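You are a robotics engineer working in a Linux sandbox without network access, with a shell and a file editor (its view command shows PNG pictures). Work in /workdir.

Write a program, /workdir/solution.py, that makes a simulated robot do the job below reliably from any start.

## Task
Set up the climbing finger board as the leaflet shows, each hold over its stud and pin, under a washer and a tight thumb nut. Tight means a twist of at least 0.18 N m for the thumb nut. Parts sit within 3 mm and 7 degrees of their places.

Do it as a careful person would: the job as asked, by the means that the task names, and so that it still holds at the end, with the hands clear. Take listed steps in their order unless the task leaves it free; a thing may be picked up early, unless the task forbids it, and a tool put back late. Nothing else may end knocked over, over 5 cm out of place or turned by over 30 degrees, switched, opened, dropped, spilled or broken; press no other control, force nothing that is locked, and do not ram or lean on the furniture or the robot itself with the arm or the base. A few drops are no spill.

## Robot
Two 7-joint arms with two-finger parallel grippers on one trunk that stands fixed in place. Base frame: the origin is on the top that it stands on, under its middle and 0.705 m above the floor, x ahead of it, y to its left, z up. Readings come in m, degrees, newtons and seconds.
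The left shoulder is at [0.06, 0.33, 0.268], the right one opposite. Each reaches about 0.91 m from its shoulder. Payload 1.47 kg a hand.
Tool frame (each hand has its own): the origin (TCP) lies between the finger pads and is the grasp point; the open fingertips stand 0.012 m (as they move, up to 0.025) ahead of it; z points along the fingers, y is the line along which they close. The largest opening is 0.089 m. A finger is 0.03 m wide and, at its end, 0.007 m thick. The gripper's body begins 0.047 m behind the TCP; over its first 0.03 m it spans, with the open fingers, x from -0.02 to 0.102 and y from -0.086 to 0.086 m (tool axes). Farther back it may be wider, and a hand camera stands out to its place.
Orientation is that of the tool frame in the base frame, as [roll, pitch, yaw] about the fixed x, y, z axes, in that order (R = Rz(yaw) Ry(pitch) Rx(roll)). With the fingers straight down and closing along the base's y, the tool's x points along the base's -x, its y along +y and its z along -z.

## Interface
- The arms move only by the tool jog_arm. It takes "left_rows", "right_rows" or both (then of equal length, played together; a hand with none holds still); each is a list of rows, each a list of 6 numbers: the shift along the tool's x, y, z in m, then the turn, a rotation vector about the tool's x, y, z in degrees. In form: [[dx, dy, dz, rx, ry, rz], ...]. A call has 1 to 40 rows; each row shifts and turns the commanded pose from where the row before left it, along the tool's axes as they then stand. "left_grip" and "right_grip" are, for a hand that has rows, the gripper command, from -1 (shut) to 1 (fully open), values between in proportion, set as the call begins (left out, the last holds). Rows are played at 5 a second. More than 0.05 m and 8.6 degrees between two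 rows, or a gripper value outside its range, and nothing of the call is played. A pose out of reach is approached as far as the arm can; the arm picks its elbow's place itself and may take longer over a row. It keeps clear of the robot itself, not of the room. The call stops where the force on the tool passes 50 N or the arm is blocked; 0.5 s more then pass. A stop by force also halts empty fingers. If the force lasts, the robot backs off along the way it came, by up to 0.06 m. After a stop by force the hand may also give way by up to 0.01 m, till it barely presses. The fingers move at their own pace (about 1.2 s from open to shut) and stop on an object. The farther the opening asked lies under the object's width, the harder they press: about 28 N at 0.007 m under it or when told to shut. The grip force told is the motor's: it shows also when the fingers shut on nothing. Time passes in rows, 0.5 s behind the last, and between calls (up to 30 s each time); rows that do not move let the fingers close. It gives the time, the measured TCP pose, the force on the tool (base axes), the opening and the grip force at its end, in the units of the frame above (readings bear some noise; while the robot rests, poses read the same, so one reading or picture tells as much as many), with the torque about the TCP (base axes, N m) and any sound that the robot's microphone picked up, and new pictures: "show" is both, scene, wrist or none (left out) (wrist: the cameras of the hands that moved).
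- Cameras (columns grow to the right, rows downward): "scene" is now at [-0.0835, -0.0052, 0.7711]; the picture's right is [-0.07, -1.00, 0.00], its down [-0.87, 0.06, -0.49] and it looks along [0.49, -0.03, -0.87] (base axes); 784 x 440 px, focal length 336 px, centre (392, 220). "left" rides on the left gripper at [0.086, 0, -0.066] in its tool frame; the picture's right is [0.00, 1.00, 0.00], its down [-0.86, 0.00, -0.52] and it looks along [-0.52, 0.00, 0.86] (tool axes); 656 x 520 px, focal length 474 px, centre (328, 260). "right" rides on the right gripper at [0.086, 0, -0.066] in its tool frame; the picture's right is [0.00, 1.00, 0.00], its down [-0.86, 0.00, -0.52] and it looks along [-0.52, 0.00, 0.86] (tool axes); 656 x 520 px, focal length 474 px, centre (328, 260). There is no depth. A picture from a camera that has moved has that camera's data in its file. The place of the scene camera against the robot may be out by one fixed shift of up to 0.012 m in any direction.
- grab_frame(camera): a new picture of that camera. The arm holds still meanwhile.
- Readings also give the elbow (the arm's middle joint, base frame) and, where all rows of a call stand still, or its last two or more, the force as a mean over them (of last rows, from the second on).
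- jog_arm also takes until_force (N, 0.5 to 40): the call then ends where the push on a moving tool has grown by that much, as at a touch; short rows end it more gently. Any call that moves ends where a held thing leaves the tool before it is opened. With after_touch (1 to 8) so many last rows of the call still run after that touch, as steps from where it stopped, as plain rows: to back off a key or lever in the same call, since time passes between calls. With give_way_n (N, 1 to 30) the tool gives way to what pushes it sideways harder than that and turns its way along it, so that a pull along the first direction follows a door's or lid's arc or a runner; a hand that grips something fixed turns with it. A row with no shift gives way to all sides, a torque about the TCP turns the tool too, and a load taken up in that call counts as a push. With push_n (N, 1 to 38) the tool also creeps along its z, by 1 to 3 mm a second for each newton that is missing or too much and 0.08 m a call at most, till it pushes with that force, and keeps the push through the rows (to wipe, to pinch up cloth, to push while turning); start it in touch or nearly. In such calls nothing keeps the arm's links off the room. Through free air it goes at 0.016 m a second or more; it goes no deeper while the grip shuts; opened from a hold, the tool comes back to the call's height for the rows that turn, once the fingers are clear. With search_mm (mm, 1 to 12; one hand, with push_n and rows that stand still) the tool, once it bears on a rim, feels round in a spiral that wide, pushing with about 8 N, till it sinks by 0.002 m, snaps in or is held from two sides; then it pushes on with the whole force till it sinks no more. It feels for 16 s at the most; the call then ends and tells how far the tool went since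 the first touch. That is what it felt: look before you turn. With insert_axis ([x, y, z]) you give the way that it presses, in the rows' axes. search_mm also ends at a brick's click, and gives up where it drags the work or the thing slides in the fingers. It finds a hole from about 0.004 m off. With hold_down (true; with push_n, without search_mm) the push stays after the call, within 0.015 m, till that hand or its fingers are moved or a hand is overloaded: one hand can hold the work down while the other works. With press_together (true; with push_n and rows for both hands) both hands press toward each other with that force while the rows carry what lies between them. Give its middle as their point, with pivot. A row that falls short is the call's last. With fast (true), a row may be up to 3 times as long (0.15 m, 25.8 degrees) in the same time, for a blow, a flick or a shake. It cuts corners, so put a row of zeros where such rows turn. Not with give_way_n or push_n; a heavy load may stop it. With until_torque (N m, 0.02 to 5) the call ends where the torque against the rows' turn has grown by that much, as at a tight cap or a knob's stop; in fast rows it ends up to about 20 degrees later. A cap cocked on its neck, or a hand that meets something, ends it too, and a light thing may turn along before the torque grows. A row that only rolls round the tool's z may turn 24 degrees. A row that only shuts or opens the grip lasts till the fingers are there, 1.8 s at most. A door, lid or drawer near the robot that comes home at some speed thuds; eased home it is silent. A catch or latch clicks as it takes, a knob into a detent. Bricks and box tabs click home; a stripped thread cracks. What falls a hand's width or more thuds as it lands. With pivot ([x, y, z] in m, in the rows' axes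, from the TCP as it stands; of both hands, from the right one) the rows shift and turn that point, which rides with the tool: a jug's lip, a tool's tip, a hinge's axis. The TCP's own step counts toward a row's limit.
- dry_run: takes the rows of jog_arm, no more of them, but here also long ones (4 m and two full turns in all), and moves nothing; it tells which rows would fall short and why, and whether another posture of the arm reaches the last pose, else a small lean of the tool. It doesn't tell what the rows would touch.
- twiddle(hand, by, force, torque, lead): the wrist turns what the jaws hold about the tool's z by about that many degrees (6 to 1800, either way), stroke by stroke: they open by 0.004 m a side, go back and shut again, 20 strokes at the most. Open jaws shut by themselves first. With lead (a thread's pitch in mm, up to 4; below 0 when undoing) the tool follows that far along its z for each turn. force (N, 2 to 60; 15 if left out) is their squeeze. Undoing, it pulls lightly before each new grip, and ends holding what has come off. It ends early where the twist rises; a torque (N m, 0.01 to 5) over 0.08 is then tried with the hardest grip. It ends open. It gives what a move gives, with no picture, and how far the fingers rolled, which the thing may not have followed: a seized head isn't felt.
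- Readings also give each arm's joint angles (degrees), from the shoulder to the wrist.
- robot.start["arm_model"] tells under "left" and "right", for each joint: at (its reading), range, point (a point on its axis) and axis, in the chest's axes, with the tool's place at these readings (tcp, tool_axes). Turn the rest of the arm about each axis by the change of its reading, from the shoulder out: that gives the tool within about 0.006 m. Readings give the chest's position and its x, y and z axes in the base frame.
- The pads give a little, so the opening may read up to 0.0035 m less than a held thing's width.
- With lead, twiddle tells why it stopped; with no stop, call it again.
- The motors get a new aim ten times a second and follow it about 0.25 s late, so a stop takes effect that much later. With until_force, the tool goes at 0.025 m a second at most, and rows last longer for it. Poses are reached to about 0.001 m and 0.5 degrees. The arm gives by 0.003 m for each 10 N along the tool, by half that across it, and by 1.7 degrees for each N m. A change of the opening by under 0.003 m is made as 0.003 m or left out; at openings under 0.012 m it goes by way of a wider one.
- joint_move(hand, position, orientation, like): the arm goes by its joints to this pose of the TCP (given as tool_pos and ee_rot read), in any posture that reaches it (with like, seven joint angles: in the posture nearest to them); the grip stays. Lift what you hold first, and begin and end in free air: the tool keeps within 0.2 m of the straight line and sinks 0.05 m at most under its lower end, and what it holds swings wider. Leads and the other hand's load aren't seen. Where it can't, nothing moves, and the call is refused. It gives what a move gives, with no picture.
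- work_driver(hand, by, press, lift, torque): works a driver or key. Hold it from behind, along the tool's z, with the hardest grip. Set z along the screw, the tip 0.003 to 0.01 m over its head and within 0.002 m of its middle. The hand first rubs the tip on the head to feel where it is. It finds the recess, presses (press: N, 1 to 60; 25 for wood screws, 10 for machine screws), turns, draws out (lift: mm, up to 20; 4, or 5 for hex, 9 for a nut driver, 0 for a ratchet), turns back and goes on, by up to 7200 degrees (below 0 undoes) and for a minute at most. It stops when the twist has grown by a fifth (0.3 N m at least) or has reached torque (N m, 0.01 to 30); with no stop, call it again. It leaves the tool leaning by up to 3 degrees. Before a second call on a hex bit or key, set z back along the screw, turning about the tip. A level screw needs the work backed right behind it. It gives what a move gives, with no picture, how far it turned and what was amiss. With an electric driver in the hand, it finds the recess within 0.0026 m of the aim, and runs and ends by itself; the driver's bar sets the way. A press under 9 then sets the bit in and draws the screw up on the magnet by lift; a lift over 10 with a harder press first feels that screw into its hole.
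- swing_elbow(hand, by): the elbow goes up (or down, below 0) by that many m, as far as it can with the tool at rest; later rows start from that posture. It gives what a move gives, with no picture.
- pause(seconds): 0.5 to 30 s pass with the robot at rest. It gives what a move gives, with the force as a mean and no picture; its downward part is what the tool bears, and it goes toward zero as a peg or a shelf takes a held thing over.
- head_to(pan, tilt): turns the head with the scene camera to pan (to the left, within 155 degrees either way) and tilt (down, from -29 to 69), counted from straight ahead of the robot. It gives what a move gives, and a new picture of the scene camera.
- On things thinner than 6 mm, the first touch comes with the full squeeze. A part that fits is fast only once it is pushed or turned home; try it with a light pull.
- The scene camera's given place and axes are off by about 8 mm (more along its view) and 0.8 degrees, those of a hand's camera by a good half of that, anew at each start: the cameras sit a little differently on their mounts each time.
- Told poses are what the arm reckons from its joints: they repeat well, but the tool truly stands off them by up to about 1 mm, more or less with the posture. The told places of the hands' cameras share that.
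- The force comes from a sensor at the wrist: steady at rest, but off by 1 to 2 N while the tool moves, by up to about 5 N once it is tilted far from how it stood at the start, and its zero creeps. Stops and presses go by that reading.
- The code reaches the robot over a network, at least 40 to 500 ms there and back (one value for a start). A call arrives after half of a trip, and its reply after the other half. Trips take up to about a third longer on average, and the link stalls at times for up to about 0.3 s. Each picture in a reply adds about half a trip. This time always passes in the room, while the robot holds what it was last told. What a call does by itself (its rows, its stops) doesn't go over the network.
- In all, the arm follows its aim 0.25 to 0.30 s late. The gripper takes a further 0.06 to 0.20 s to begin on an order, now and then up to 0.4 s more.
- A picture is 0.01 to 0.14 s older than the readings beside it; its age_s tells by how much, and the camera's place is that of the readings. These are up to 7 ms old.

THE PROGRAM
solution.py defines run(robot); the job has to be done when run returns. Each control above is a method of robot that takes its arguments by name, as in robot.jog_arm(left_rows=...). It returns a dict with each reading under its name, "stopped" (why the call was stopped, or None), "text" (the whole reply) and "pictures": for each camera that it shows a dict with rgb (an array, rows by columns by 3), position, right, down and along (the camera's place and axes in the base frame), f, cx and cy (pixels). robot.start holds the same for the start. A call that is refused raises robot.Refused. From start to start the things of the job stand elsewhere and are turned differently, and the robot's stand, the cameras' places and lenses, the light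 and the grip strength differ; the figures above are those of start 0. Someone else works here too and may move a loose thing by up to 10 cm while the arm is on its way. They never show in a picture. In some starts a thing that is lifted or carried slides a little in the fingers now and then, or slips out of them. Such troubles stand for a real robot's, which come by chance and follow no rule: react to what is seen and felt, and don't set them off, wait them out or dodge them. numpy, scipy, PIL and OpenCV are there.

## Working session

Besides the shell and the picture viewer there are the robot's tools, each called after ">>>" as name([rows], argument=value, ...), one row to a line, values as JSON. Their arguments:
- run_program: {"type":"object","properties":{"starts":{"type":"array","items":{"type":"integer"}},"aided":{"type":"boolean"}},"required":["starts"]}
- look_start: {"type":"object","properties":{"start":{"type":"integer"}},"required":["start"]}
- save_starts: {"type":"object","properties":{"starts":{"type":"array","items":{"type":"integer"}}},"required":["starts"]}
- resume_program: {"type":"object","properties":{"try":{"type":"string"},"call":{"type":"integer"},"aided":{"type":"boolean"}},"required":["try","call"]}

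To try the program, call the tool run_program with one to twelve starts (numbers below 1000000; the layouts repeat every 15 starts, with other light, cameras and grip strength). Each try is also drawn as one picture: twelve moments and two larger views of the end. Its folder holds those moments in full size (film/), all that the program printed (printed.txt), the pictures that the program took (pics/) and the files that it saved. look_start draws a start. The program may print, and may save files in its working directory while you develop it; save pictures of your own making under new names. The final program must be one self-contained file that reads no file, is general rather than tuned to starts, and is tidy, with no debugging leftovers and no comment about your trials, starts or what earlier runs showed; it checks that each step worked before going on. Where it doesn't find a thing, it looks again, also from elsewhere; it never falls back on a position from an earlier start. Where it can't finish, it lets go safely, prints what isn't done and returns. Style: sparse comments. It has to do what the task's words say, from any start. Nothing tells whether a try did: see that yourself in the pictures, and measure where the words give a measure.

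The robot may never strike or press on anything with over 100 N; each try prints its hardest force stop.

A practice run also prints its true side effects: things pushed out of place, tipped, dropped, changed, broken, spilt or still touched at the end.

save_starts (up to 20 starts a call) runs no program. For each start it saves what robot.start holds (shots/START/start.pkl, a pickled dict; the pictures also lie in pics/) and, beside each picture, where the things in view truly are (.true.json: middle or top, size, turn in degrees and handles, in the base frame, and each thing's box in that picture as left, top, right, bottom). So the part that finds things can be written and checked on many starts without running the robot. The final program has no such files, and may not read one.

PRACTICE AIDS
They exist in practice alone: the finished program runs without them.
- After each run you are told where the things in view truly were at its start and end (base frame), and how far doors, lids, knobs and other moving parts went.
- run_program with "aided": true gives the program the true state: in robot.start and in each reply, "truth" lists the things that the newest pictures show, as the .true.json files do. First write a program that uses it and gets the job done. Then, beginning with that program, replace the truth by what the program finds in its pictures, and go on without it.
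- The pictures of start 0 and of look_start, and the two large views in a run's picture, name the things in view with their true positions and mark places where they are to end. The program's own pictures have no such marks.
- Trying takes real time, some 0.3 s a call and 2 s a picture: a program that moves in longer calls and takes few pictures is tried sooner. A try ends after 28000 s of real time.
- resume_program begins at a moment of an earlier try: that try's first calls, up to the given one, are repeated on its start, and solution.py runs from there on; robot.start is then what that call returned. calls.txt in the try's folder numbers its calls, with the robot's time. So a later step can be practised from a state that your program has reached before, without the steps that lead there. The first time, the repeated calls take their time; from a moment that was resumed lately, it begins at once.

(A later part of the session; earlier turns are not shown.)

```bash
cd /workdir && cat src/a_geom.py src/b_kin.py src/c_shapes.py src/d_view.py
```

```text
"""Sets up the climbing finger board as its leaflet shows."""
from dataclasses import dataclass, field
from functools import lru_cache

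import cv2
import numpy as np
from scipy import ndimage
from scipy.spatial import ConvexHull, cKDTree
from scipy.spatial.transform import Rotation

MM = 0.001
UP = np.array([0.0, 0.0, 1.0])


class Trouble(Exception):
    """A step went wrong in a way that a fresh attempt may mend."""


class Refusal(Trouble):
    """The robot did not take a call."""


class Lost(Trouble):
    """A part cannot be found or reached."""


# ---------------------------------------------------------------- geometry

def turn(axis, degrees):
    """Rotation about a coordinate axis; takes arrays of angles."""
    a = np.radians(degrees)
    i, j = (axis + 1) % 3, (axis + 2) % 3
    R = np.zeros(np.shape(a) + (3, 3))
    R[..., axis, axis] = 1
    R[..., i, i] = R[..., j, j] = np.cos(a)
    R[..., j, i] = np.sin(a)
    R[..., i, j] = -np.sin(a)
    return R


def pose(R=None, p=(0, 0, 0)):
    T = np.eye(4)
    if R is not None:
        T[:3, :3] = R
    T[:3, 3] = p
    return T


def flat_pose(x, y, z, yaw=0.0):
    return pose(turn(2, yaw), (x, y, z))


def inv(T):
    return pose(T[:3, :3].T, -T[:3, :3].T @ T[:3, 3])


def apply(T, points):
    return np.asarray(points) @ T[:3, :3].T + T[:3, 3]


def shifted(T, by):
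    return pose(T[:3, :3], T[:3, 3] + by)


def nudged(T, x):
    """T shifted by x[:3] and turned about its origin by the rotation vector x[3:], in its parent's axes."""
    return pose(cv2.Rodrigues(np.asarray(x[3:6], float))[0] @ T[:3, :3], T[:3, 3] + x[:3])


def rotvec(R):
    return Rotation.from_matrix(R).as_rotvec()


def unit(v):
    return v / np.maximum(np.linalg.norm(v, axis=-1, keepdims=True), 1e-12)


def angle_between(a, b):
    return np.degrees(np.arccos(np.clip(unit(a) @ unit(b), -1, 1)))


def turn_between(A, B):
    return np.degrees(np.arccos(np.clip((np.sum(A[:3, :3] * B[:3, :3]) - 1) / 2, -1, 1)))


def distance(A, B):
    return np.linalg.norm(A[:3, 3] - B[:3, 3])


def heading(v):
    return np.degrees(np.arctan2(v[1], v[0]))


def wrapped(degrees):
    return (degrees + 180) % 360 - 180


def swing(a, b):
    """The least rotation that takes direction a to direction b."""
    axis = np.cross(a, b) + (1e-12, 0, 0)
    return cv2.Rodrigues(axis / np.linalg.norm(axis) * np.radians(angle_between(a, b)))[0]


def hand_down(yaw, lean=0.0):
    """Tool axes with the camera's side heading yaw; a positive lean swings the fingers toward that side."""
    return turn(2, yaw) @ turn(0, 180) @ turn(1, lean)


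def circle(radius, count, centre=(0, 0, 0)):
    a = (np.arange(count) + 0.5) * 2 * np.pi / count
    return np.c_[radius * np.cos(a), radius * np.sin(a), 0 * a] + centre


def rigid_fit(model, seen):
    """Flat pose that lays the model's points on the seen ones, and each point's miss."""
    a, b = model[:, 0] + 1j * model[:, 1], seen[:, 0] + 1j * seen[:, 1]
    spin = np.exp(1j * np.angle(np.vdot(a - a.mean(), b - b.mean())))
    shift = b.mean() - spin * a.mean()
    return flat_pose(shift.real, shift.imag, 0, np.degrees(np.angle(spin))), np.abs(spin * a + shift - b)


# ---------------------------------------------------------------- the arms' build

LINKS = np.array([[0, 0, 0], [0, 0, 0], [0, 0, .293], [.0525, 0, 0], [-.0775, 0, .3425], [0, 0, 0], [-.076, 0, .097]])
FLANGE_TO_TCP = 0.1497
FULL_OPENING = 0.089

# Joint frame, two ends and radius of the capsules that cover the left arm; the right one mirrors it.
CAPSULES = [
    (1, (0, 0, 0), (0, -.06, 0), .05), (1, (0, -.08, .07), (0, -.075, .10), .068),
    (1, (0, -.045, .10), (0, -.03, .10), .06), (1, (0, 0, .10), (0, 0, .2), .051),
    (2, (0, 0, -.09), (.04, -.035, 0), .052), (3, (0, -.025, 0), (0, .085, 0), .047),
    (3, (0, .085, 0), (-.0775, .075, .085), .047), (3, (-.0775, .075, .085), (-.0775, 0, .09), .049),
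    (3, (-.0775, 0, .09), (-.0775, 0, .2), .048), (4, (0, 0, -.14), (0, -.06, 0), .043),
    (5, (0, -.06, 0), (0, .03, 0), .043), (5, (0, .02, 0), (-.076, 0, -.01), .043),
    (5, (-.076, 0, -.02), (-.076, 0, .08), .043),
    (7, (0, 0, -.14), (0, 0, -.085), .042), (7, (.04, 0, -.115), (.09, 0, -.072), .022),
    (7, (-.045, 0, -.12), (-.045, 0, -.10), .025),
    (7, (0, -.062, -.058), (0, .062, -.058), .026), (7, (0, -.042, .002), (0, .042, .002), .023),
]


def beads(a, b, spacing=0.035):
    return np.linspace(a, b, int(np.linalg.norm(np.subtract(b, a)) / spacing) + 2)


def tip_reach(opening):
    """How far the fingertips stand ahead of the TCP; they swing on 55 mm links."""
    return 0.055 * np.sqrt(1 - ((opening - 0.018) / 0.11) ** 2) - 0.030


class Kinematics:
    def __init__(self, hand, start):
        model = start["arm_model"][hand]
        self.sense = np.sign(model["axis"][0][2])
        self.shoulder = np.add(model["point"][0], start["chest position"])
        self.limits = np.array(model["range"], float)
        balls = [(k, c, r) for k, a, b, r in CAPSULES for c in beads(a, b)]
        self.link = np.array([b[0] for b in balls])
        self.centre = np.array([b[1] for b in balls]) * [1, -self.sense, 1]
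        self.radius = np.array([b[2] for b in balls])

    def frames(self, q):
        """Origins and axes of the seven joint frames and the tool, for postures q of shape (n, 7)."""
        p, R = np.tile(self.shoulder, (len(q), 1)), np.tile(np.eye(3), (len(q), 1, 1))
        origins, axes = [], []
        for i in range(7):
            p = p + R @ LINKS[i]
            R = R @ (turn(1, q[:, i]) if i % 2 else turn(2, self.sense * q[:, i]))
            origins.append(p)
            axes.append(R)
        return np.stack(origins + [p + R[:, :, 2] * FLANGE_TO_TCP], 1), np.stack(axes + [R * [-1, -1, 1]], 1)

    def tool(self, q):
        p, R = self.frames(np.array([q], float))
        return pose(R[0, 7], p[0, 7])

    def balls(self, q):
        p, R = self.frames(q)
        return p[:, self.link] + np.einsum("nkij,kj->nki", R[:, self.link], self.centre)

    def slack(self, q):
        """Degrees to the nearest joint limit, a stretched elbow counting as one."""
        return np.minimum(np.minimum(q - self.limits[:, 0], self.limits[:, 1] - q).min(-1), q[..., 3] - 28)

    def postures(self, T, wrist=np.arange(-171.0, 172, 3)):
        """All postures that reach T with the last joint at one of the given angles."""
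        R6 = (T[:3, :3] * [-1, -1, 1]) @ turn(2, -self.sense * wrist)
        d = T[:3, 3] - T[:3, 2] * FLANGE_TO_TCP - R6 @ LINKS[6] - self.shoulder
        upper, fore = LINKS[2] + LINKS[3], LINKS[4]
        a, b = np.linalg.norm(upper), np.linalg.norm(fore)
        bend = ((d ** 2).sum(1) - a * a - b * b) / (2 * a * b)
        q4 = np.degrees(np.arccos(np.clip(bend, -1, 1))) + angle_between(upper, fore)
        R34 = turn(1, q4)
        w = unit(upper + R34 @ fore)
        t = np.cross([0, 1, 0], w)
        e, y6 = unit(d), R6[:, :, 1]
        along = (e * y6).sum(1)
        across = y6 - along[:, None] * e
        size = np.linalg.norm(across, axis=1) * (R34[:, :, 2] * t).sum(1)
        c = -(R34[:, :, 2] * w).sum(1) * along / np.where(np.abs(size) < 1e-9, 1e-9, size)
        ok = (np.abs(bend) < 1) & (np.abs(c) < 1)
        found = []
        for side in (1, -1):
            s = side * np.sqrt(np.clip(1 - c * c, 0, 1))
            tw = c[:, None] * unit(across) + s[:, None] * np.cross(e, unit(across))
            R3 = np.stack([e, tw, np.cross(e, tw)], 2) @ np.stack([w, t, np.cross(w, t)], 1)
            M = (R3 @ R34).transpose(0, 2, 1) @ R6
            for flip in (1, -1):
                q = np.degrees(np.c_[
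                    self.sense * np.arctan2(flip * R3[:, 1, 2], flip * R3[:, 0, 2]),
                    flip * np.arccos(np.clip(R3[:, 2, 2], -1, 1)),
                    self.sense * np.arctan2(flip * R3[:, 2, 1], -flip * R3[:, 2, 0]),
                    np.radians(q4),
                    self.sense * np.arctan2(-M[:, 0, 1], M[:, 1, 1]),
                    np.arctan2(-M[:, 2, 0], M[:, 2, 2]),
                    np.radians(wrist)])
                found.append(q[ok & (self.slack(q) > 0)])
        return np.vstack(found)

    def follow(self, q, T, steps=6):
        """Postures along the straight tool path to T with the least joint motion, from each of the postures q."""
        q, path = np.array(q, float), []
        for k in range(steps + 1):
            p, R = self.frames(q)
            axes = np.stack([R[:, i, :, 1] if i % 2 else self.sense * R[:, i, :, 2] for i in range(7)], 1)
            J = np.concatenate([np.cross(axes, p[:, 7:] - p[:, :7]), axes], 2)
            miss = np.c_[T[:3, 3] - p[:, 7], rotvec(T[:3, :3] @ R[:, 7].transpose(0, 2, 1))]
            for _ in range(2):    # the first joint stands still where it would pass its limit
                pull = np.linalg.solve(J.transpose(0, 2, 1) @ J + 1e-6 * np.eye(6), miss[:, :, None])
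                after = q + np.degrees(J @ pull)[:, :, 0] / max(steps - k, 1)
                J[after[:, 0] > np.maximum(self.limits[0, 1] - 1.5, q[:, 0]), 0] = 0
            q = after
            path.append(q)
        return np.stack(path, 1)


# ---------------------------------------------------------------- shapes (given in mm)

def lathe(profile, outline=circle(1, 36), at=(0, 0, 0)):
    """Vertices of an outline stacked at each (scale, height) of the profile."""
    return (np.vstack([outline * scale + UP * z for scale, z in profile]) + at) * MM


def block(x, y, z):
    return np.array([(a, b, c) for a in x for b in y for c in z]) * MM


def pebble(top, terms):
    """A hold's body from the scale of its flat top and the cosine terms of its outline's radius."""
    ring = circle(1, 48)
    radius = np.cos(np.outer(np.arctan2(ring[:, 1], ring[:, 0]), range(len(terms)))) @ terms
    taper = [(1 - (1 - top) * share, z) for share, z in ((0, 3), (0, 8), (0.085, 12), (0.46, 18), (1, 22))]
    return lathe([(0.977, 0)] + taper, ring * radius[:, None])


@dataclass(eq=False)
class Shape:
    """Convex bodies with chamfered holes (x, y, radius, chamfer) through them, and smaller shapes fixed on them."""
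    name: str
    colour: str
    bodies: list
    holes: list = field(default_factory=list)
    posts: list = field(default_factory=list)
    round: bool = False
    reversible: bool = False

    def __post_init__(self):
        self.points = np.vstack(self.bodies)
        self.height = self.points[:, 2].max()
        self.middle = (self.points.min(0) + self.points.max(0)) / 2
        self.size = np.linalg.norm(self.points - self.middle, axis=1).max()

    def half_turn(self, axis):
        return pose(turn(axis, 180), self.middle) @ pose(p=-self.middle)

    def outline(self, eye, spacing):
        """Points of the silhouette seen from the eye, with the normals of their tangent planes."""
        axes = swing(UP, self.middle - eye)

        def flat(points):
            seen = (points - eye) @ axes
            return (seen[:, :2] / seen[:, 2:] * 1000).astype(np.float32)

        hulls = [body[cv2.convexHull(flat(body), returnPoints=False)[:, 0]] for body in self.bodies]
        found = []
        for hull in hulls:
            sides = np.roll(hull, -1, 0) - hull
            ends = np.cumsum(np.linalg.norm(sides, axis=1))
            along = np.arange(spacing / 2, ends[-1], spacing)
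            k = np.searchsorted(ends, along)
            P = hull[k] + sides[k] - unit(sides[k]) * (ends[k] - along)[:, None]
            N = unit(np.cross(sides[k], P - eye))
            shown = np.ones(len(P), bool)
            for other in hulls:
                if other is not hull:
                    walls = np.cross(np.roll(other, -1, 0) - other, other - eye)
                    shown &= ((P - eye) @ walls.T).max(1) > 0
            found.append((P[shown], N[shown]))
        return found

    def rims(self, eye, spacing):
        """Like outline, for the visible rims of the holes."""
        face, inward = (self.height, -1) if eye[2] > self.height else (0.0, 1)
        found = []
        for x, y, radius, chamfer in np.array(self.holes) * MM:
            centre = np.array([x, y, face])
            if (eye[2] - face) * -inward < 0.3 * np.linalg.norm(eye - centre):
                continue
            out = circle(1, int(max(2 * np.pi * radius / spacing, 16)))
            P = centre + out * radius + UP * inward * chamfer
            through = P + (eye - P) * (chamfer / np.abs(eye[2] - P[:, 2:]))
            behind = np.linalg.norm(through - centre, axis=1) > radius + chamfer
            P[behind] = centre + out[behind] * (radius + chamfer)
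            N = unit(np.cross(np.cross(UP, out), P - eye))
            found.append((P, N * np.sign((N * out).sum(1))[:, None]))
        return found

    def edges(self, eye, spacing):
        """Groups of edge points with their normals and what lies inside them."""
        outline = self.outline(eye, spacing) if self.colour else []
        return ([(*edge, self.colour) for edge in outline] + [(*edge, "hole") for edge in self.rims(eye, spacing / 2)]
                + [edge for post in self.posts for edge in post.edges(eye, spacing)])


def post(profile, x, y, colour="post", holes=()):
    return Shape("post", colour, [lathe(profile, circle(1, 20), (x, y, 0))], list(holes))


BOARD_TOP, PIN_TOP, DOWEL_TOP, STUD_TOP = 26 * MM, 35.3 * MM, 38 * MM, 66 * MM
PEG_HOLES = [(x, y) for y in (-34, -80) for x in (-40, 0, 40)]
STUDS = [(-112, 50, 90), (112, 55, 180), (-112, -58, 0), (112, -50, -90)]    # with the heading of the pin
DOWEL_ROWS = (78, 26)
PIN_OFFSET, DOWEL_OFFSET = 21, 28
BOARD = Shape("board", None, [block((-160, 160), (-110, 110), (0, 26))], [(x, y, 13, 1.5) for x, y in PEG_HOLES],
              [post([(4, 26), (4, 65), (3, 66)], x, y) for x, y, _ in STUDS]
              + [post([(2.5, 26), (2.5, 33.7), (1, 35.3)], *(x, y) + PIN_OFFSET * turn(2, a)[:2, 0])
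                 for x, y, a in STUDS]
              + [post([(4, 26), (4, 37), (3, 38)], x, y) for y in DOWEL_ROWS for x in (-DOWEL_OFFSET, DOWEL_OFFSET)])

MAT = Shape("mat", "any", [block((-121, 121), (-168.5, 168.5), (0, 8.5))])
TRAY = Shape("tray", "any", MAT.bodies, posts=(
    [post([(18, 9), (18, 17)], x, 82, None, [(x, 82, 13, 0)]) for x in (-75, 0, 75)]
    + [post([(radius, 9), (radius, top)], x, -123, None)
       for x in (-87.5, -29.2, 29.2, 87.5) for radius, top in ((7.5, 16), (3.5, 24))]))
LEAFLET = Shape("leaflet", "any", [np.array([(x, y, z) for x in (-210, 210) for y, z in ((0, 5.5), (151, 265))]) * MM])

HOLD_FORMS = {
    "red": (0.72, (30.68, 4.9, 2.93, 3.4, 0.91, 0.42, 0.51)),
    "blue": (0.7, (30.02, 4.3, 7.19, 1.92, 1.5, 0.57, 0.38)),
    "yellow": (0.78, (29.15, 7.66, 2.65, 0.44, 0.3, -0.16, -0.12)),
    "green": (0.71, (29.19, 1.77, 8.95, 1.88, 2.21, 1.2, 0.76)),
}
HOLDS = {colour: Shape(f"{colour} hold", colour, [pebble(*form)], [(0, 0, 4.5, 1), (PIN_OFFSET, 0, 3, 1)])
         for colour, form in HOLD_FORMS.items()}
RUNGS = {colour: Shape(f"{colour} rung", colour, [block((-46, 46), (-12, 12), (0, height))],
                       [(-DOWEL_OFFSET, 0, 4.5, 1), (DOWEL_OFFSET, 0, 4.5, 1)], reversible=True)
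         for colour, height in (("dark", 20), ("pale", 14))}
WASHER = Shape("washer", "any", [lathe([(10.6, 0), (11, 0.4), (11, 3.6), (10.6, 4)])], [(0, 0, 5.2, 0)],
               round=True, reversible=True)
NUT = Shape("thumb nut", "black",
            [lathe([(14.2, 4.5), (14.7, 5), (14.7, 15.5), (14.4, 16)], circle(1, 6) @ turn(2, a)) for a in (0, 30)]
            + [lathe([(8, 0), (8.5, 0.5), (8.5, 5)])], [(0, 0, 4.5, 0)], round=True)
PEG = Shape("peg", "purple", [lathe([(11, 0), (12.5, 1.5), (12.5, 68.5), (11, 70)])], round=True, reversible=True)


# ---------------------------------------------------------------- pictures

CAMERA_TILT = 31.14
MOUNT = pose(turn(1, -CAMERA_TILT) @ turn(2, 90), (0.0863, 0, -0.0663))

# Middle and half width of the hue in degrees, then the range of the saturation.
COLOURS = {"red": (1, 11, 0.38, 1.2), "yellow": (49, 11, 0.45, 1.2), "green": (130, 32, 0.3, 1.2),
           "blue": (216, 18, 0.4, 1.2), "purple": (267, 22, 0.25, 1.2), "dark": (17, 14, 0.22, 0.55)}
VIVID = set(COLOURS) - {"dark"}


def ramp(x, low, high):
    return np.clip((x - low) / (high - low), 0, 1)


def finger_bodies(opening):
    """The two fingers as convex pieces in the tool's frame."""
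    tip, pad = tip_reach(opening) / MM, opening / 2 / MM
    pieces = [block((-16, 16), (pad, pad + 6), (tip - 38, tip)),
              block((-8, 8), (pad, pad + 12), (tip - 38, tip - 10)),
              np.vstack([block((-16, 16), (pad + 4, pad + 18), (tip - 38,)), block((-16, 16), (12, 28), (-75,))]),
              np.vstack([block((-9, 9), (pad + 4, pad + 18), (tip - 38,)),
                         block((-9, 9), (pad + 20, pad + 34), (tip - 61,))])]
    return pieces + [piece * [1, -1, 1] for piece in pieces]


class View:
    """One picture of a hand camera, placed by the tool's reading so that seeing and moving agree."""

    def __init__(self, picture, arm):
        self.rgb = np.ascontiguousarray(picture["rgb"][:, :, :3])
        self.f, self.centre = picture["f"], np.array([picture["cx"], picture["cy"]]) - 0.5
        self.arm, self.tool, self.opening = arm, arm.tcp, arm.opening
        self.smooth = cv2.GaussianBlur(self.rgb.astype(np.float32), (0, 0), 0.7)
        self.maps = {}
        self.covered = None

    @property
    def camera(self):
        return self.tool @ self.arm.mount

    @property
    def eye(self):
        return self.camera[:3, 3]

    def project(self, points):
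        p = apply(inv(self.camera), points)
        return self.centre + self.f * p[..., :2] / np.maximum(p[..., 2:], 0.005)

    def rays(self, pixels):
        flat = (np.asarray(pixels, float) - self.centre) / self.f
        return unit(np.concatenate([flat, np.ones_like(flat[..., :1])], -1) @ self.camera[:3, :3].T)

    def drop(self, pixels, z):
        """Where the pixels' rays meet the level z."""
        rays = self.rays(pixels)
        return self.eye + rays * (z - self.eye[2]) / np.minimum(rays[..., 2:], -0.05)

    def scale(self, point):
        """Pixels to the metre at a point."""
        return self.f / max(apply(inv(self.camera), point)[2], 0.03)

    def paint(self, bodies, T, grow=0):
        mask = np.zeros(self.rgb.shape[:2], np.uint8)
        for body in bodies:
            pixels = np.clip(self.project(apply(T, body)), -3000, 3000)
            cv2.fillConvexPoly(mask, cv2.convexHull(np.round(pixels * 8).astype(np.int32)), 1, shift=3)
        return cv2.dilate(mask, np.ones((2 * grow + 1,) * 2, np.uint8)) > 0

    def cover(self, bodies=(), T=np.eye(4), grow=3):
        """Leaves out what the fingers and the given bodies hide."""
        if self.covered is None:
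            self.covered = self.paint(finger_bodies(self.opening), self.tool, 6 if self.arm.calibrated else 45)
        if len(bodies):
            self.covered = self.covered | self.paint(bodies, T, grow)
        return self.covered

    def sample(self, image, pixels):
        grid = np.asarray(pixels, np.float32).reshape(len(pixels), -1, 2)
        values = cv2.remap(image, grid[..., 0], grid[..., 1], cv2.INTER_LINEAR, borderMode=cv2.BORDER_REPLICATE)
        return values.reshape(np.shape(pixels)[:-1] + image.shape[2:])

    def flattened(self, plane, low, high, step=MM):
        """The picture laid on the x-y plane of a frame between two corners, and which pixels of it were seen."""
        x, y = np.meshgrid(np.arange(low[0], high[0], step), np.arange(low[1], high[1], step))
        pixels = self.project(apply(plane, np.stack([x, y, 0 * x], -1)))
        return self.sample(self.smooth, pixels), self.shows(pixels)

    def shows(self, pixels, border=3):
        h, w = self.rgb.shape[:2]
        x, y = np.moveaxis(np.round(np.clip(pixels, -1, 9999)).astype(int), -1, 0)
        inside = (x >= border) & (x < w - border) & (y >= border) & (y < h - border)
        return inside & ~self.cover()[np.clip(y, 0, h - 1), np.clip(x, 0, w - 1)]

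    def sees(self, points, border=3):
        """Which points are in the picture and not behind the board."""
        seen = self.shows(self.project(points), border)
        if self.arm.calibrated:
            p, eye = (apply(inv(self.arm.room.board), each) for each in (points, self.eye))
            crossing = p + (eye - p) * (BOARD_TOP - p[..., 2:]) / (eye[2] - p[..., 2:])
            over = (np.abs(crossing[..., :2]) < BOARD.points[:, :2].max(0) + MM).all(-1)
            seen = seen & ~(over & (p[..., 2] < BOARD_TOP - 3 * MM))
        return seen

    def likeness(self, colour):
        """From 0 to 1, how much each pixel has that colour."""
        if colour not in self.maps:
            hue, saturation, value = cv2.split(cv2.cvtColor(self.smooth / 255, cv2.COLOR_RGB2HSV))
            bright = np.percentile(value[::4, ::4], 70)
            if colour in COLOURS:
                middle, half, low, high = COLOURS[colour]
                like = (ramp(np.abs(wrapped(hue - middle)), half + 3, half - 3) * ramp(value, 0.04, 0.08)
                        * ramp(saturation, low - 0.06, low + 0.06) * ramp(saturation, high + 0.06, high - 0.06))
            elif colour == "black":
                like = ramp(value / bright, 0.58, 0.4) * ramp((saturation - 0.25) * value, 0.04, 0.01)
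            else:
                like = ramp(value / bright, 0.6, 1.0) * ramp(saturation, 0.3, 0.15)
            self.maps[colour] = like.astype(np.float32)
        return self.maps[colour]

    def find_edges(self, pixels, normals, reach, inside):
        """Offset along each normal to the likeliest edge, and how distinct that edge is."""
        steps = np.arange(-reach - 2, reach + 2.1, 0.5)
        lines = pixels[:, None] + normals[:, None] * steps[:, None]
        colours = self.sample(self.smooth, lines)
        slope = colours[:, 2:] - colours[:, :-2]
        light = ndimage.maximum_filter1d(colours.mean(2), 9, axis=1)[:, 1:-1] + 25
        rise = np.maximum(slope.mean(2), 0) if inside in ("hole", "post") else np.sqrt((slope ** 2).mean(2))
        peak = (rise[:, 1:-1] >= rise[:, :-2]) & (rise[:, 1:-1] > rise[:, 2:])
        distinct = (rise / light)[:, 2:-2] * peak[:, 1:-1]
        if inside not in ("hole", "post", "any"):
            like = self.sample(self.likeness(inside), lines)
            distinct = distinct * (0.05 + 0.95 * like[:, :-6] * (1 - 0.85 * like[:, 6:]))
        offsets = steps[3:-3]
        k = (np.sqrt(np.minimum(distinct, 0.3)) / (1 + (offsets / reach) ** 2)).argmax(1)
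        i = np.arange(len(k))
        a, b, c = rise[i, k + 1], rise[i, k + 2], rise[i, k + 3]
        return offsets[k] + 0.25 * (a - c) / np.minimum(a - 2 * b + c, -1e-6), ramp(distinct[i, k], 0.012, 0.04)
```

```bash
cd /workdir && cat src/e0_fit.py src/e1_find.py src/f_room.py
```

```text
# ---------------------------------------------------------------- fitting shapes to pictures

LOOSE = (20, 20, 20, 40, 40, 40)    # doubts about a pose: shifts in mm, then turns in degrees


@dataclass(eq=False)
class Fit:
    shape: Shape
    pose: np.ndarray
    score: float    # the share of the edges in view that were found where they belong
    seen: float    # the share of the edges that were in view
    holes: float    # the score of the holes' rims alone

    @property
    def merit(self):
        return self.score + 0.5 * self.holes

    @property
    def convincing(self):
        return self.score > 0.55 and (self.shape.round or self.holes > 0.45)


def doubt_weights(doubts):
    return 1 / np.r_[np.array(doubts[:3]) * MM, np.radians(doubts[3:])]


def match_edges(shape, T, view, reach):
    """For each edge point in view: its place, the change of its pixel offset per metre, that offset, its weight,
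    whether it is of a hole, and whether the part's colour ends near it."""
    camera = view.camera
    spacing = max(max(3, reach / 2) / view.scale(apply(T, shape.middle)), 0.6 * MM)
    groups = shape.edges(apply(inv(T), view.eye), spacing)
    found, total = [np.zeros((0, 10))], sum(len(group[0]) for group in groups)
    for inside in {group[2] for group in groups}:
        P = apply(T, np.vstack([group[0] for group in groups if group[2] == inside]))
        N = np.vstack([group[1] for group in groups if group[2] == inside]) @ T[:3, :3].T
        pixels, depth = view.project(P), (P - view.eye) @ camera[:3, 2]
        shown = view.sees(P) & (depth > 0.03)
        if shown.any():
            P, N, pixels, across = P[shown], N[shown], pixels[shown], N[shown] @ camera[:3, :2]
            offset, weight = view.find_edges(pixels, unit(across), reach, inside)
            ends = np.zeros(len(P))
            if inside in VIVID:
                within, beyond = (view.sample(view.likeness(inside), pixels + unit(across) * k) for k in (-5, 2))
                ends = within * (1 - beyond)
            gain = N * (view.f / depth[shown] / np.linalg.norm(across, axis=1))[:, None]
            found.append(np.c_[P, gain, offset, weight, np.full(len(P), inside == "hole"), ends])
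    return np.vstack(found), total


def fit(shape, T, views, doubts=LOOSE, axes=np.eye(3), reaches=(10, 6, 4, 2.5, 2), calibrate=False):
    """Lays a shape's edges on those of the pictures. Each picture may be a little off its told place.

    With calibrate, the mount of the camera that took them is found as well.
    """
    first, arm = T, views[0].arm
    count = 14 + 3 * len(views)    # pose, mount, bloom of outlines and of holes, shifts of the pictures
    prior = np.diag(np.r_[doubt_weights(doubts), doubt_weights((5, 5, 5, 0.6, 0.6, 0.6)) * (1 if calibrate else 1e4),
                          1 / 0.25, 1 / 0.25, np.full(count - 14, 1 / (0.3 * MM if len(views) > 1 else 1e-6))])
    prior[:6, :6] = prior[:6, :6] @ np.kron(np.eye(2), axes.T)
    for reach in reaches:
        centre = apply(T, shape.middle)
        J, matches, total = [], [], 0
        for k, view in enumerate(views):
            found, size = match_edges(shape, T, view, reach)
            P, gain = found[:, :3], found[:, 3:6]
            rows = np.zeros((len(found), count))
            rows[:, :6] = np.c_[gain, np.cross(P - centre, gain)]
            rows[:, 6:12] = -np.c_[gain @ view.tool[:3, :3], np.cross(P - view.eye, gain) @ view.tool[:3, :3]]
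            rows[:, 12:14] = np.c_[1 - found[:, 8], found[:, 8]]
            rows[:, 14 + 3 * k:17 + 3 * k] = gain
            J.append(rows)
            matches.append(found)
            total += size if len(found) else 0
        J, (offset, weight, hole, ends) = np.vstack(J), np.vstack(matches)[:, 6:].T
        if len(J) < 12:
            return Fit(shape, T, 0.0, 0.0, 0.0)
        astray = np.r_[centre - apply(first, shape.middle), rotvec(T[:3, :3] @ first[:3, :3].T),
                       arm.mount[:3, 3] - MOUNT[:3, 3], rotvec(arm.mount[:3, :3] @ MOUNT[:3, :3].T),
                       np.zeros(count - 12)]
        astray[6:12] *= calibrate
        x, stiffness = np.zeros(count), prior.T @ prior
        for width in np.array([4, 2, 1, 1]) * max(reach / 4, 0.6):
            w = weight / (1 + ((offset - J @ x) / width) ** 2) ** 2 / max(reach / 2, 1) ** 2
            x = np.linalg.solve(J.T @ (J * w[:, None]) + stiffness, J.T @ (w * offset) - stiffness @ astray)
        T = nudged(T @ pose(p=shape.middle), x[:6]) @ pose(p=-shape.middle)
        if calibrate:
            arm.mount = nudged(arm.mount, x[6:12])
    good = np.maximum(weight * ramp(np.abs(offset - J @ x), 1.4, 0.7), 0.6 * ends)
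    return Fit(shape, T, good.mean(), len(good) / total, (good @ hole + 4 * good.mean()) / (hole.sum() + 4))


# ---------------------------------------------------------------- finding things

LEVELS = np.array([0, 9, 26]) * MM    # table, tray or mat, board
FLAT = (20, 20, 1, 0.2, 0.2, 20)
WIDE_REACHES = (16, 12, 8, 5, 3, 2)


def from_above(view, z):
    """The picture laid on the level z at one pixel to the mm, which pixels were seen, and its corner."""
    h, w = view.rgb.shape[:2]
    corners = np.clip(view.drop([(0, 0), (w, 0), (0, h), (w, h)], z), view.eye - 0.4, view.eye + 0.4)
    low, high = corners.min(0), corners.max(0) + 0.02
    image, seen = view.flattened(flat_pose(0, 0, z), low, high)
    return image, seen, np.r_[low[:2], z]


def peaks(response, seen, radius, least, corner):
    clear = cv2.erode(seen.astype(np.uint8), np.ones((2 * radius + 1,) * 2, np.uint8)) > 0
    y, x = np.nonzero((response == ndimage.maximum_filter(response, 2 * radius + 1)) & (response > least) & clear)
    order = np.argsort(-response[y, x])
    return (corner + np.c_[x, y, 0 * x] * MM)[order]


def kernel_grid(radius):
    x, y = np.meshgrid(*[np.arange(-radius, radius + 1)] * 2)
    return np.hypot(x, y), np.arctan2(y, x)


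def dark_discs(view, z, radius):
    """Middles of the discs on the level z that are darker than all sides around them."""
    image, seen, corner = from_above(view, z)
    light = np.log(image.mean(2) + 15)
    r, angle = kernel_grid(int(1.25 * radius + 4))
    mean = lambda mask: cv2.filter2D(light, -1, mask / mask.sum())
    ring = (r > radius + 1) & (r < 1.25 * radius + 4)
    around = np.min([mean(ring & (np.cos(angle - a) > 0.6)) for a in np.arange(6) * np.pi / 3], 0)
    return peaks(around - mean(r < radius), seen, radius, 0.15, corner)


def washer_rings(view, z):
    """Middles of the places on the level z with round edges of a washer's two sizes."""
    image, seen, corner = from_above(view, z)
    light = np.log(image.mean(2) + 15)
    gx, gy = (cv2.Sobel(light, -1, *order) / 8 for order in ((1, 0), (0, 1)))
    size = gx ** 2 + gy ** 2 + 0.015 ** 2
    r, angle = kernel_grid(14)
    roundness = []
    for radius in (11, 5):
        ring = np.exp(-((r - radius) / 1.2) ** 2)
        roundness.append((cv2.filter2D((gx ** 2 - gy ** 2) / size, -1, ring * np.cos(2 * angle))
                          + cv2.filter2D(2 * gx * gy / size, -1, ring * np.sin(2 * angle))) / ring.sum())
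    return peaks(np.minimum(*roundness) + 0.3 * np.maximum(*roundness), seen, 8, 0.45, corner)


def pairs(points, apart, tolerance):
    """Middle and heading of each two points that lie so far apart."""
    return [((a + b) / 2, heading(b - a)) for i, a in enumerate(points) for b in points[:i]
            if abs(np.linalg.norm(b - a) - apart) < tolerance]


def best_fit(shape, guesses, views, **options):
    fits = [fit(shape, T, views, **options) for T in guesses]
    return max(fits, key=lambda f: f.merit, default=None)


def refit(shape, T, views, doubts=LOOSE, reaches=(4, 2.5, 2)):
    """Fits a loose part, and takes it to lie flat unless the pictures clearly say otherwise."""
    found = fit(shape, T, views, doubts, reaches=reaches)
    axis, middle = found.pose[:3, 2], apply(found.pose, shape.middle)
    if angle_between(axis, UP) < 20:
        level = pose(swing(axis, UP) @ found.pose[:3, :3], middle) @ pose(p=-shape.middle)
        flat = fit(shape, level, views, (*doubts[:3], 0.02, 0.02, doubts[5]), reaches=(4, 2.5, 2))
        if flat.merit > found.merit - (0.15 if shape is WASHER else 0.05):
            return flat
    return found


def find_board(view):
    spots = dark_discs(view, BOARD_TOP, 13)[:30]
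    holes = np.array(PEG_HOLES) * MM
    guesses = []
    for middle, yaw in pairs(spots, 80 * MM, 6 * MM):
        for way in (yaw, yaw + 180):
            T = flat_pose(*middle[:2], 0, way) @ flat_pose(*-holes[1], 0)
            miss, k = cKDTree(spots[:, :2]).query(apply(T, np.c_[holes, np.zeros(6)])[:, :2])
            if (miss < 7 * MM).sum() >= 5:
                guesses.append(rigid_fit(holes[miss < 7 * MM], spots[k[miss < 7 * MM]])[0])
    found = best_fit(BOARD, guesses, [view], doubts=(10, 10, 8, 1, 1, 3), reaches=(8, 5, 3, 2))
    return found.pose if found and found.holes > 0.6 and found.score > 0.5 else None


def find_panels(shape, views, count=4):
    """The likeliest places, best first, of a large shape whose level edges show as straight lines."""
    corners = shape.points[shape.points[:, 2] == (shape.height if shape is not LEAFLET else shape.points[:, 2].min())]
    sides = [(a, b) for a in corners for b in corners if np.count_nonzero(a != b) == 1]
    face = shape.points[shape.points[:, 2] > 0][[0, 1, 3, 2, 0]]
    border = np.vstack([np.linspace(a, b, 14)[1:-1] for a, b in zip(face, face[1:])])
    guesses, nearness = [], []
    for view in views:
        canvas = np.ones(view.rgb.shape[:2], np.uint8)
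        for channel in (0, 2):
            lines = cv2.createLineSegmentDetector().detect(np.ascontiguousarray(view.rgb[:, :, channel]))[0]
            for ends in [] if lines is None else lines.reshape(-1, 2, 2):
                p, q = view.drop(ends, corners[0, 2])
                if np.linalg.norm(ends[1] - ends[0]) > 25:
                    cv2.line(canvas, *map(tuple, np.round(ends).astype(int)), 0)
                if 0.04 < np.linalg.norm(q - p) < 0.45:
                    for start, end in ((p, q), (q, p)):
                        guesses += [flat_pose(*start[:2], 0, heading(end - start) - heading(b - a))
                                    @ flat_pose(*-a[:2], 0) for a, b in sides]
        nearness.append(ramp(cv2.distanceTransform(canvas, cv2.DIST_L2, 3), 8, 2).astype(np.float32))
    if not guesses:
        return []
    guesses = np.array(guesses)
    points = np.einsum("nij,kj->nki", guesses[:, :3, :3], border) + guesses[:, None, :3, 3]
    hits, tries = 0, 8
    for view, near in zip(views, nearness):
        pixels = view.project(points)
        shown = view.shows(pixels)
        hits = hits + (view.sample(near, pixels) * shown).reshape(-1, 4, 12).sum(2)
        tries = tries + shown.reshape(-1, 4, 12).sum(2)
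    merit, middles, fits = np.sqrt(hits / tries).sum(1), points.mean(1), []
    for _ in range(count):
        k = merit.argmax()
        fits.append(fit(shape, guesses[k], views, (10, 10, 0.5, 0.02, 0.02, 3), reaches=(10, 6, 3, 2)))
        merit[np.linalg.norm(middles - middles[k], axis=1) < 0.015] = 0
    return sorted(fits, key=lambda f: -f.score)


def resting_turns(shape):
    """Ways in which a part may lie."""
    yaws = np.arange(0, 360, 15 if shape.size > 0.03 else 30)
    if shape is PEG:
        return [np.eye(3)] + [turn(2, yaw) @ turn(1, tilt) for tilt in (25, 50, 70, 90) for yaw in yaws]
    if shape is NUT:
        return ([turn(1, tilt) @ turn(2, spin) for tilt in (0, 180) for spin in (0, 15)]
                + [turn(2, yaw) @ turn(1, tilt) for tilt in (20, 45, 90, 150) for yaw in yaws])
    rolls = (0, 90) if shape in RUNGS.values() else (0, 180)
    return [turn(2, yaw) @ turn(0, roll) for roll in rolls for yaw in yaws]


def colour_guesses(shape, view, pixel, views, count):
    """Poses at the pixel that put most of the part on its colour in all views, each unlike the others."""
    turns = np.array(resting_turns(shape))
    hull = shape.points[ConvexHull(shape.points).vertices] - shape.middle
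    probes = hull[(hull / np.ptp(hull, axis=0) @ np.vstack([circle(1, 10) + UP * z for z in (-1, 1)]).T).argmax(0)]
    probes = np.einsum("nij,kj->nki", turns, np.vstack([0.92 * probes, 0.6 * probes[::2]]))
    heights = LEVELS[:, None] - (hull @ turns[:, 2].T).min(0)
    aside = np.vstack([np.zeros(3), circle(0.15 * shape.size, 6)])
    middles = view.drop(pixel, heights[..., None])[None] + aside[:, None, None]
    hits, tries = 0, 3
    for other in views:
        points = (middles[..., None, :] + probes).reshape(-1, probes.shape[1], 3)
        shown = other.sees(points)
        hits = hits + (other.sample(other.likeness(shape.colour), other.project(points)) * shown).sum(1)
        tries = tries + shown.sum(1)
    merit = (hits / tries).reshape(-1, len(turns))
    middles, best, guesses = middles.reshape(-1, len(turns), 3), merit.max(0), []
    while len(guesses) < count and best.max() > max(0.45, merit.max() - 0.15):
        k = best.argmax()
        guesses.append(pose(turns[k], middles[merit[:, k].argmax(), k] - turns[k] @ shape.middle))
        alike = turns[:, :, 2] @ turns[k, :, 2] if shape.round else ((turns * turns[k]).sum((1, 2)) - 1) / 2
        best[(np.abs(alike) if shape is PEG else alike) > 0.8] = 0
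    return guesses


def guesses_in(shape, view, views, known):
    """For each spot of the view that may be such a part and is not yet explained, the poses worth fitting."""
    def unexplained(point):
        pixel = view.project(point)
        return all(np.linalg.norm(view.project(apply(f.pose, shape.middle)) - pixel) > 0.012 * view.scale(point)
                   for f in known)

    if shape is WASHER:
        for point in filter(unexplained, washer_rings(view, 20 * MM)[:12]):
            yield [flat_pose(*view.drop(view.project(point), z + shape.height)[:2], z)
                   for z in np.r_[LEVELS, 16 * MM, 48 * MM]]
        return
    if shape in RUNGS.values():
        spots = dark_discs(view, 30 * MM, 4)[:40]
        for middle, yaw in pairs(spots, 2 * DOWEL_OFFSET * MM, 5 * MM):
            if unexplained(middle) and view.sample(view.likeness(shape.colour), view.project([middle]))[0] > 0.3:
                yield [flat_pose(*view.drop(view.project(middle), z + shape.height)[:2], z, yaw) for z in LEVELS]
    mask = (view.likeness(shape.colour) > 0.5) & ~view.cover()
    for _ in range(2 if shape.round else 1):
        for f in known:
            mask &= ~view.paint(shape.bodies, f.pose, 4)
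        blobs = cv2.morphologyEx(mask.astype(np.uint8), cv2.MORPH_OPEN, np.ones((5, 5), np.uint8))
        _, _, stats, pixels = cv2.connectedComponentsWithStats(blobs)
        before = len(known)
        for area, pixel in zip(stats[1:, cv2.CC_STAT_AREA], pixels[1:]):
            point = view.drop(pixel, 0.025)
            share = area / view.scale(point) ** 2 / (np.ptp(shape.points[:, :2], axis=0).prod())
            if 0.35 < share < (9 if shape is PEG else 2.5) and unexplained(point):
                yield colour_guesses(shape, view, pixel, views, 2 if shape is PEG else 5)
        if len(known) == before:
            break


def find_parts(shape, views, others=()):
    """Fits, best first, of the parts of one kind that at least two views show, besides those at the other poses."""
    known = [Fit(shape, T, 9, 1, 1) for T in others]
    for view in views:
        for guesses in guesses_in(shape, view, views, known):
            if not guesses:
                continue
            middle = apply(guesses[0], shape.middle)
            showing = [v for v in views if v.shows(v.project(middle))]
            if len(showing) < 2:
                continue
            search = dict(doubts=(10, 10, 6, 15, 15, 20), reaches=(12, 8, 5, 3, 2))
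            found = best_fit(shape, guesses, showing, **search)
            if not shape.reversible and found.score > 0.3 and found.merit < 1.3:
                turned = [found.pose @ shape.half_turn(axis) for axis in range(3)]
                found = best_fit(shape, [found.pose] + turned, showing, **search)
            upended = shape.reversible and found.pose[2, 2] < 0
            found = refit(shape, found.pose @ shape.half_turn(0) if upended else found.pose, showing)
            middle = apply(found.pose, shape.middle)
            twins = [f for f in known if np.linalg.norm(apply(f.pose, shape.middle) - middle) < 0.015]
            if found.convincing and -3 * MM < apply(found.pose, shape.points)[:, 2].min() < 0.07:
                if all(found.merit > f.merit for f in twins):
                    known[:] = [f for f in known if f not in twins] + [found]
    return sorted(known[len(others):], key=lambda f: -f.merit)


# ---------------------------------------------------------------- obstacles

LEAFLET_SIDE = np.array([[-0.003, 0.0], [0.149, 0.265], [0.193, 0.0]])    # foot, top edge and heel
LEAFLET_HALF_WIDTH = 0.213
MAST = [((0, 0, 0), (0, 0, .07), .05), ((-.05, 0, .115), (.05, 0, .115), .035),
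        ((0, 0, .11), (-.16, 0, .74), .03), ((-.16, 0, .78), (-.08, 0, .78), .11)]
ARM_FOOT = [post([(67, 0), (67, 14)], 0, 0), post([(49, 0), (49, 200)], 0, 0)]
CLUTTER_HEIGHT = 0.23
PARTS_HEIGHT = 0.085
COMPASS = turn(2, np.arange(0, 360, 22.5))[:, :2, 0]


def to_segment(points, a, b):
    t = np.clip((points - a) @ (b - a) / ((b - a) @ (b - a)), 0, 1)
    return np.linalg.norm(points - a - t[..., None] * (b - a), axis=-1)


class Solid:
    """A prism around a shape."""

    def __init__(self, shape, T):
        self.back = inv(T)
        self.walls = (shape.points[:, :2] @ COMPASS.T).max(0)
        self.low, self.high = shape.points[:, 2].min(), shape.height
        points = apply(T, shape.points)
        self.box = points.min(0) - 0.005, points.max(0) + 0.005

    def beside(self, points):
        return (apply(self.back, points)[..., :2] @ COMPASS.T - self.walls).max(-1)

    def gap(self, points):
        z, side = points @ self.back[2, :3] + self.back[2, 3], self.beside(points)
        cap = np.maximum(z - self.high, self.low - z)
        return np.hypot(np.maximum(side, 0), np.maximum(cap, 0)) + np.minimum(np.maximum(side, cap), 0)


class Part:
    def __init__(self, shape, T):
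        self.shape = shape
        self.placed = self.doubted = self.moved = self.tightened = False
        self.failures = []    # tool poses of the grasps that came to nothing
        self.sought = None    # the pose around which it was last looked for in vain
        self.move(T)

    def move(self, T):
        self.pose, self.solid, self.middle = T, Solid(self.shape, T), apply(T, self.shape.middle)


class Room:
    """What is known of the bench. Until the leaflet is found, nothing under its height counts as free."""

    def __init__(self):
        self.board = self.leaflet = None
        self.trays, self.slabs, self.posts, self.feet, self.parts = [], [], [], [], []

    def set_board(self, T):
        for part in self.parts:
            if part.placed:
                part.move(T @ inv(self.board) @ part.pose)
        self.board, panels = T, [(BOARD, T)] + self.trays
        self.slabs = [Solid(*panel) for panel in panels]
        self.posts = [Solid(post, place) for shape, place in panels for post in shape.posts]

    def add_tray(self, shape, T):
        self.trays.append((shape, T))
        self.set_board(self.board)

    def on_board(self, point):
        return self.slabs[0].beside(point) < 0

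    def leaflet_gap(self, points):
        if self.leaflet is None:
            return np.ones(points.shape[:-1])
        p = apply(inv(self.leaflet), points)
        foot, top, heel = LEAFLET_SIDE
        side = np.minimum(to_segment(p[..., 1:], foot, top), to_segment(p[..., 1:], top, heel))
        side = np.where(p[..., 2] < np.interp(p[..., 1], *LEAFLET_SIDE.T), 0, side)
        return np.hypot(side, np.maximum(np.abs(p[..., 0]) - LEAFLET_HALF_WIDTH, 0))

    def clearance(self, points):
        """Distance to the camera mast and the leaflet's stand."""
        mast = np.min([to_segment(points, np.array(a), np.array(b)) - r for a, b, r in MAST], 0)
        return np.minimum(mast, self.leaflet_gap(points))

    def headroom(self, points):
        """Distance to the unknown things that may stand away from the board, the mat and the tray."""
        if self.leaflet is None:
            return points[..., 2] - LEAFLET_SIDE[1, 1]
        gap = points[..., 2] - CLUTTER_HEIGHT
        low = gap < 0.08
        inside = 0.14 - np.min([slab.beside(points[low]) for slab in self.slabs], 0)
        gap[low] = np.hypot(np.maximum(inside, 0), np.maximum(gap[low], 0))
        return gap

    def gap(self, points, solids, horizon):
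        """Distance to the nearest of the solids, up to the horizon."""
        flat = points.reshape(-1, 3)
        gap, low, high = np.full(len(flat), horizon), flat.min(0) - horizon, flat.max(0) + horizon
        for solid in solids:
            if (solid.box[0] < high).all() and (solid.box[1] > low).all():
                near = ((flat > solid.box[0] - horizon) & (flat < solid.box[1] + horizon)).all(1)
                gap[near] = np.minimum(gap[near], solid.gap(flat[near]))
        return gap.reshape(points.shape[:-1])

    def things(self, but=None):
        return self.posts + self.feet + [part.solid for part in self.parts if part is not but]

    def settled(self, shape, T):
        """T moved onto the surface that the part all but rests on."""
        points = apply(T, shape.points)
        gaps = [min(points[:, 2].min(), self.gap(points, self.slabs, 0.02).min())]
        if T[2, 2] > 0.999:
            gaps += [(post.back @ T)[2, 3] - post.high for post in self.posts if post.beside(T[:3, 3]) < -4 * MM]
        gap = min(gaps, key=abs)
        return shifted(T, -UP * gap) if abs(gap) < 3 * MM else T

    def bears(self, part):
        """Whether a part could be lying there: on something, and not inside anything."""
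        points = apply(part.pose, np.vstack([part.shape.points, (part.shape.points + part.shape.middle) / 2]))
        others = [p.solid for p in self.parts if not p.doubted]
        under = min(points[:, 2].min(), self.gap(points, self.slabs + self.posts + others, 0.02).min())
        sunk = min(points[:, 2].min(), self.gap(points, self.slabs, 0.02).min())
        return under < 5 * MM and sunk > -3 * MM and self.clearance(part.middle) > 4 * MM

    def hand_gaps(self, T, openings, but):
        """How far the hand stays from the surfaces under it and from the things around it."""
        points = apply(T, np.vstack([finger_points(round(w, 3)) for w in openings] + [BODY_POINTS]))
        low = points[points[:, 2] < 0.1]
        tall = self.clearance(points[::17]).min() - 2 * MM
        if tall < 0.02:
            tall = self.clearance(points[::2]).min() - 2 * MM
        if not len(low):
            return 0.02, tall
        return (min(low[:, 2].min(), self.gap(low, self.slabs, 0.01).min()),
                min(tall, self.gap(low, self.things(but), 0.01).min()))


class Assembly:
    """The board with the rungs and holds on it, to be fitted as one shape; all parts hide what is behind them."""
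    middle = BOARD.middle
    corners = BOARD.points[BOARD.points[:, 2] > 0][[0, 1, 3, 2, 0]]

    def __init__(self, room):
        self.room = room
        self.pieces = [(BOARD, np.eye(4), None)] + [(part.shape, inv(room.board) @ part.pose, part)
                                                    for part in room.parts if part.placed and not part.shape.round]

    def border(self, eye, spacing):
        for a, b in zip(self.corners, self.corners[1:]):
            P = beads(a, b, 3 * spacing)[1:-1]
            yield P, unit(np.cross(eye - P, b - a)), "any"

    def edges(self, eye, spacing):
        steps, found = np.arange(0.002, 0.11, 0.004), []
        for shape, T, part in self.pieces:
            others = [other.solid for other in self.room.parts if other is not part]
            groups = shape.edges(apply(inv(T), eye), spacing) + ([] if part else list(self.border(eye, spacing)))
            for P, N, inside in groups:
                if len(P):
                    P = apply(T, P)
                    rays = apply(self.room.board, P[:, None] + unit(eye - P)[:, None] * steps[:, None])
                    shown = (self.room.gap(rays, others, 2 * MM) > np.minimum(0.15 * steps - MM, 1.5 * MM)).all(1)
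                    found.append((P[shown], N[shown] @ T[:3, :3].T, inside))
        return found


def lattice(corners, spacing):
    """Points on the faces of a six-sided body, whose eight corners are given as by block."""
    c = corners.reshape(2, 2, 2, 3)
    counts = [int(np.linalg.norm(np.diff(c, axis=k), axis=-1).max() / spacing) + 2 for k in range(3)]
    a, b, d = (np.linspace((1, 0), (0, 1), n) for n in counts)
    shell = np.ones(counts, bool)
    shell[1:-1, 1:-1, 1:-1] = False
    return np.einsum("ai,bj,dk,ijkn->abdn", a, b, d, c)[shell]


@lru_cache(None)
def finger_points(opening):
    return np.vstack([lattice(piece, 0.0045 if k % 4 < 2 else 0.009) for k, piece in enumerate(finger_bodies(opening))])


BODY_POINTS = np.vstack([lattice(piece, 0.011) for piece in (
    np.vstack([block((-22, 26), (-53, 53), (-45,)), block((-40, 38), (-50, 50), (-150,))]),
    block((-59, -30), (-17, 17), (-123, -79)),
    np.vstack([block((20, 35), (-6, 6), (-125,)), block((72, 92), (-6, 6), (-88,))]),
    block((-17, 17), (-16, 16), (-17, 17)) @ turn(1, CAMERA_TILT) + (0.092, 0, -0.078))])
```

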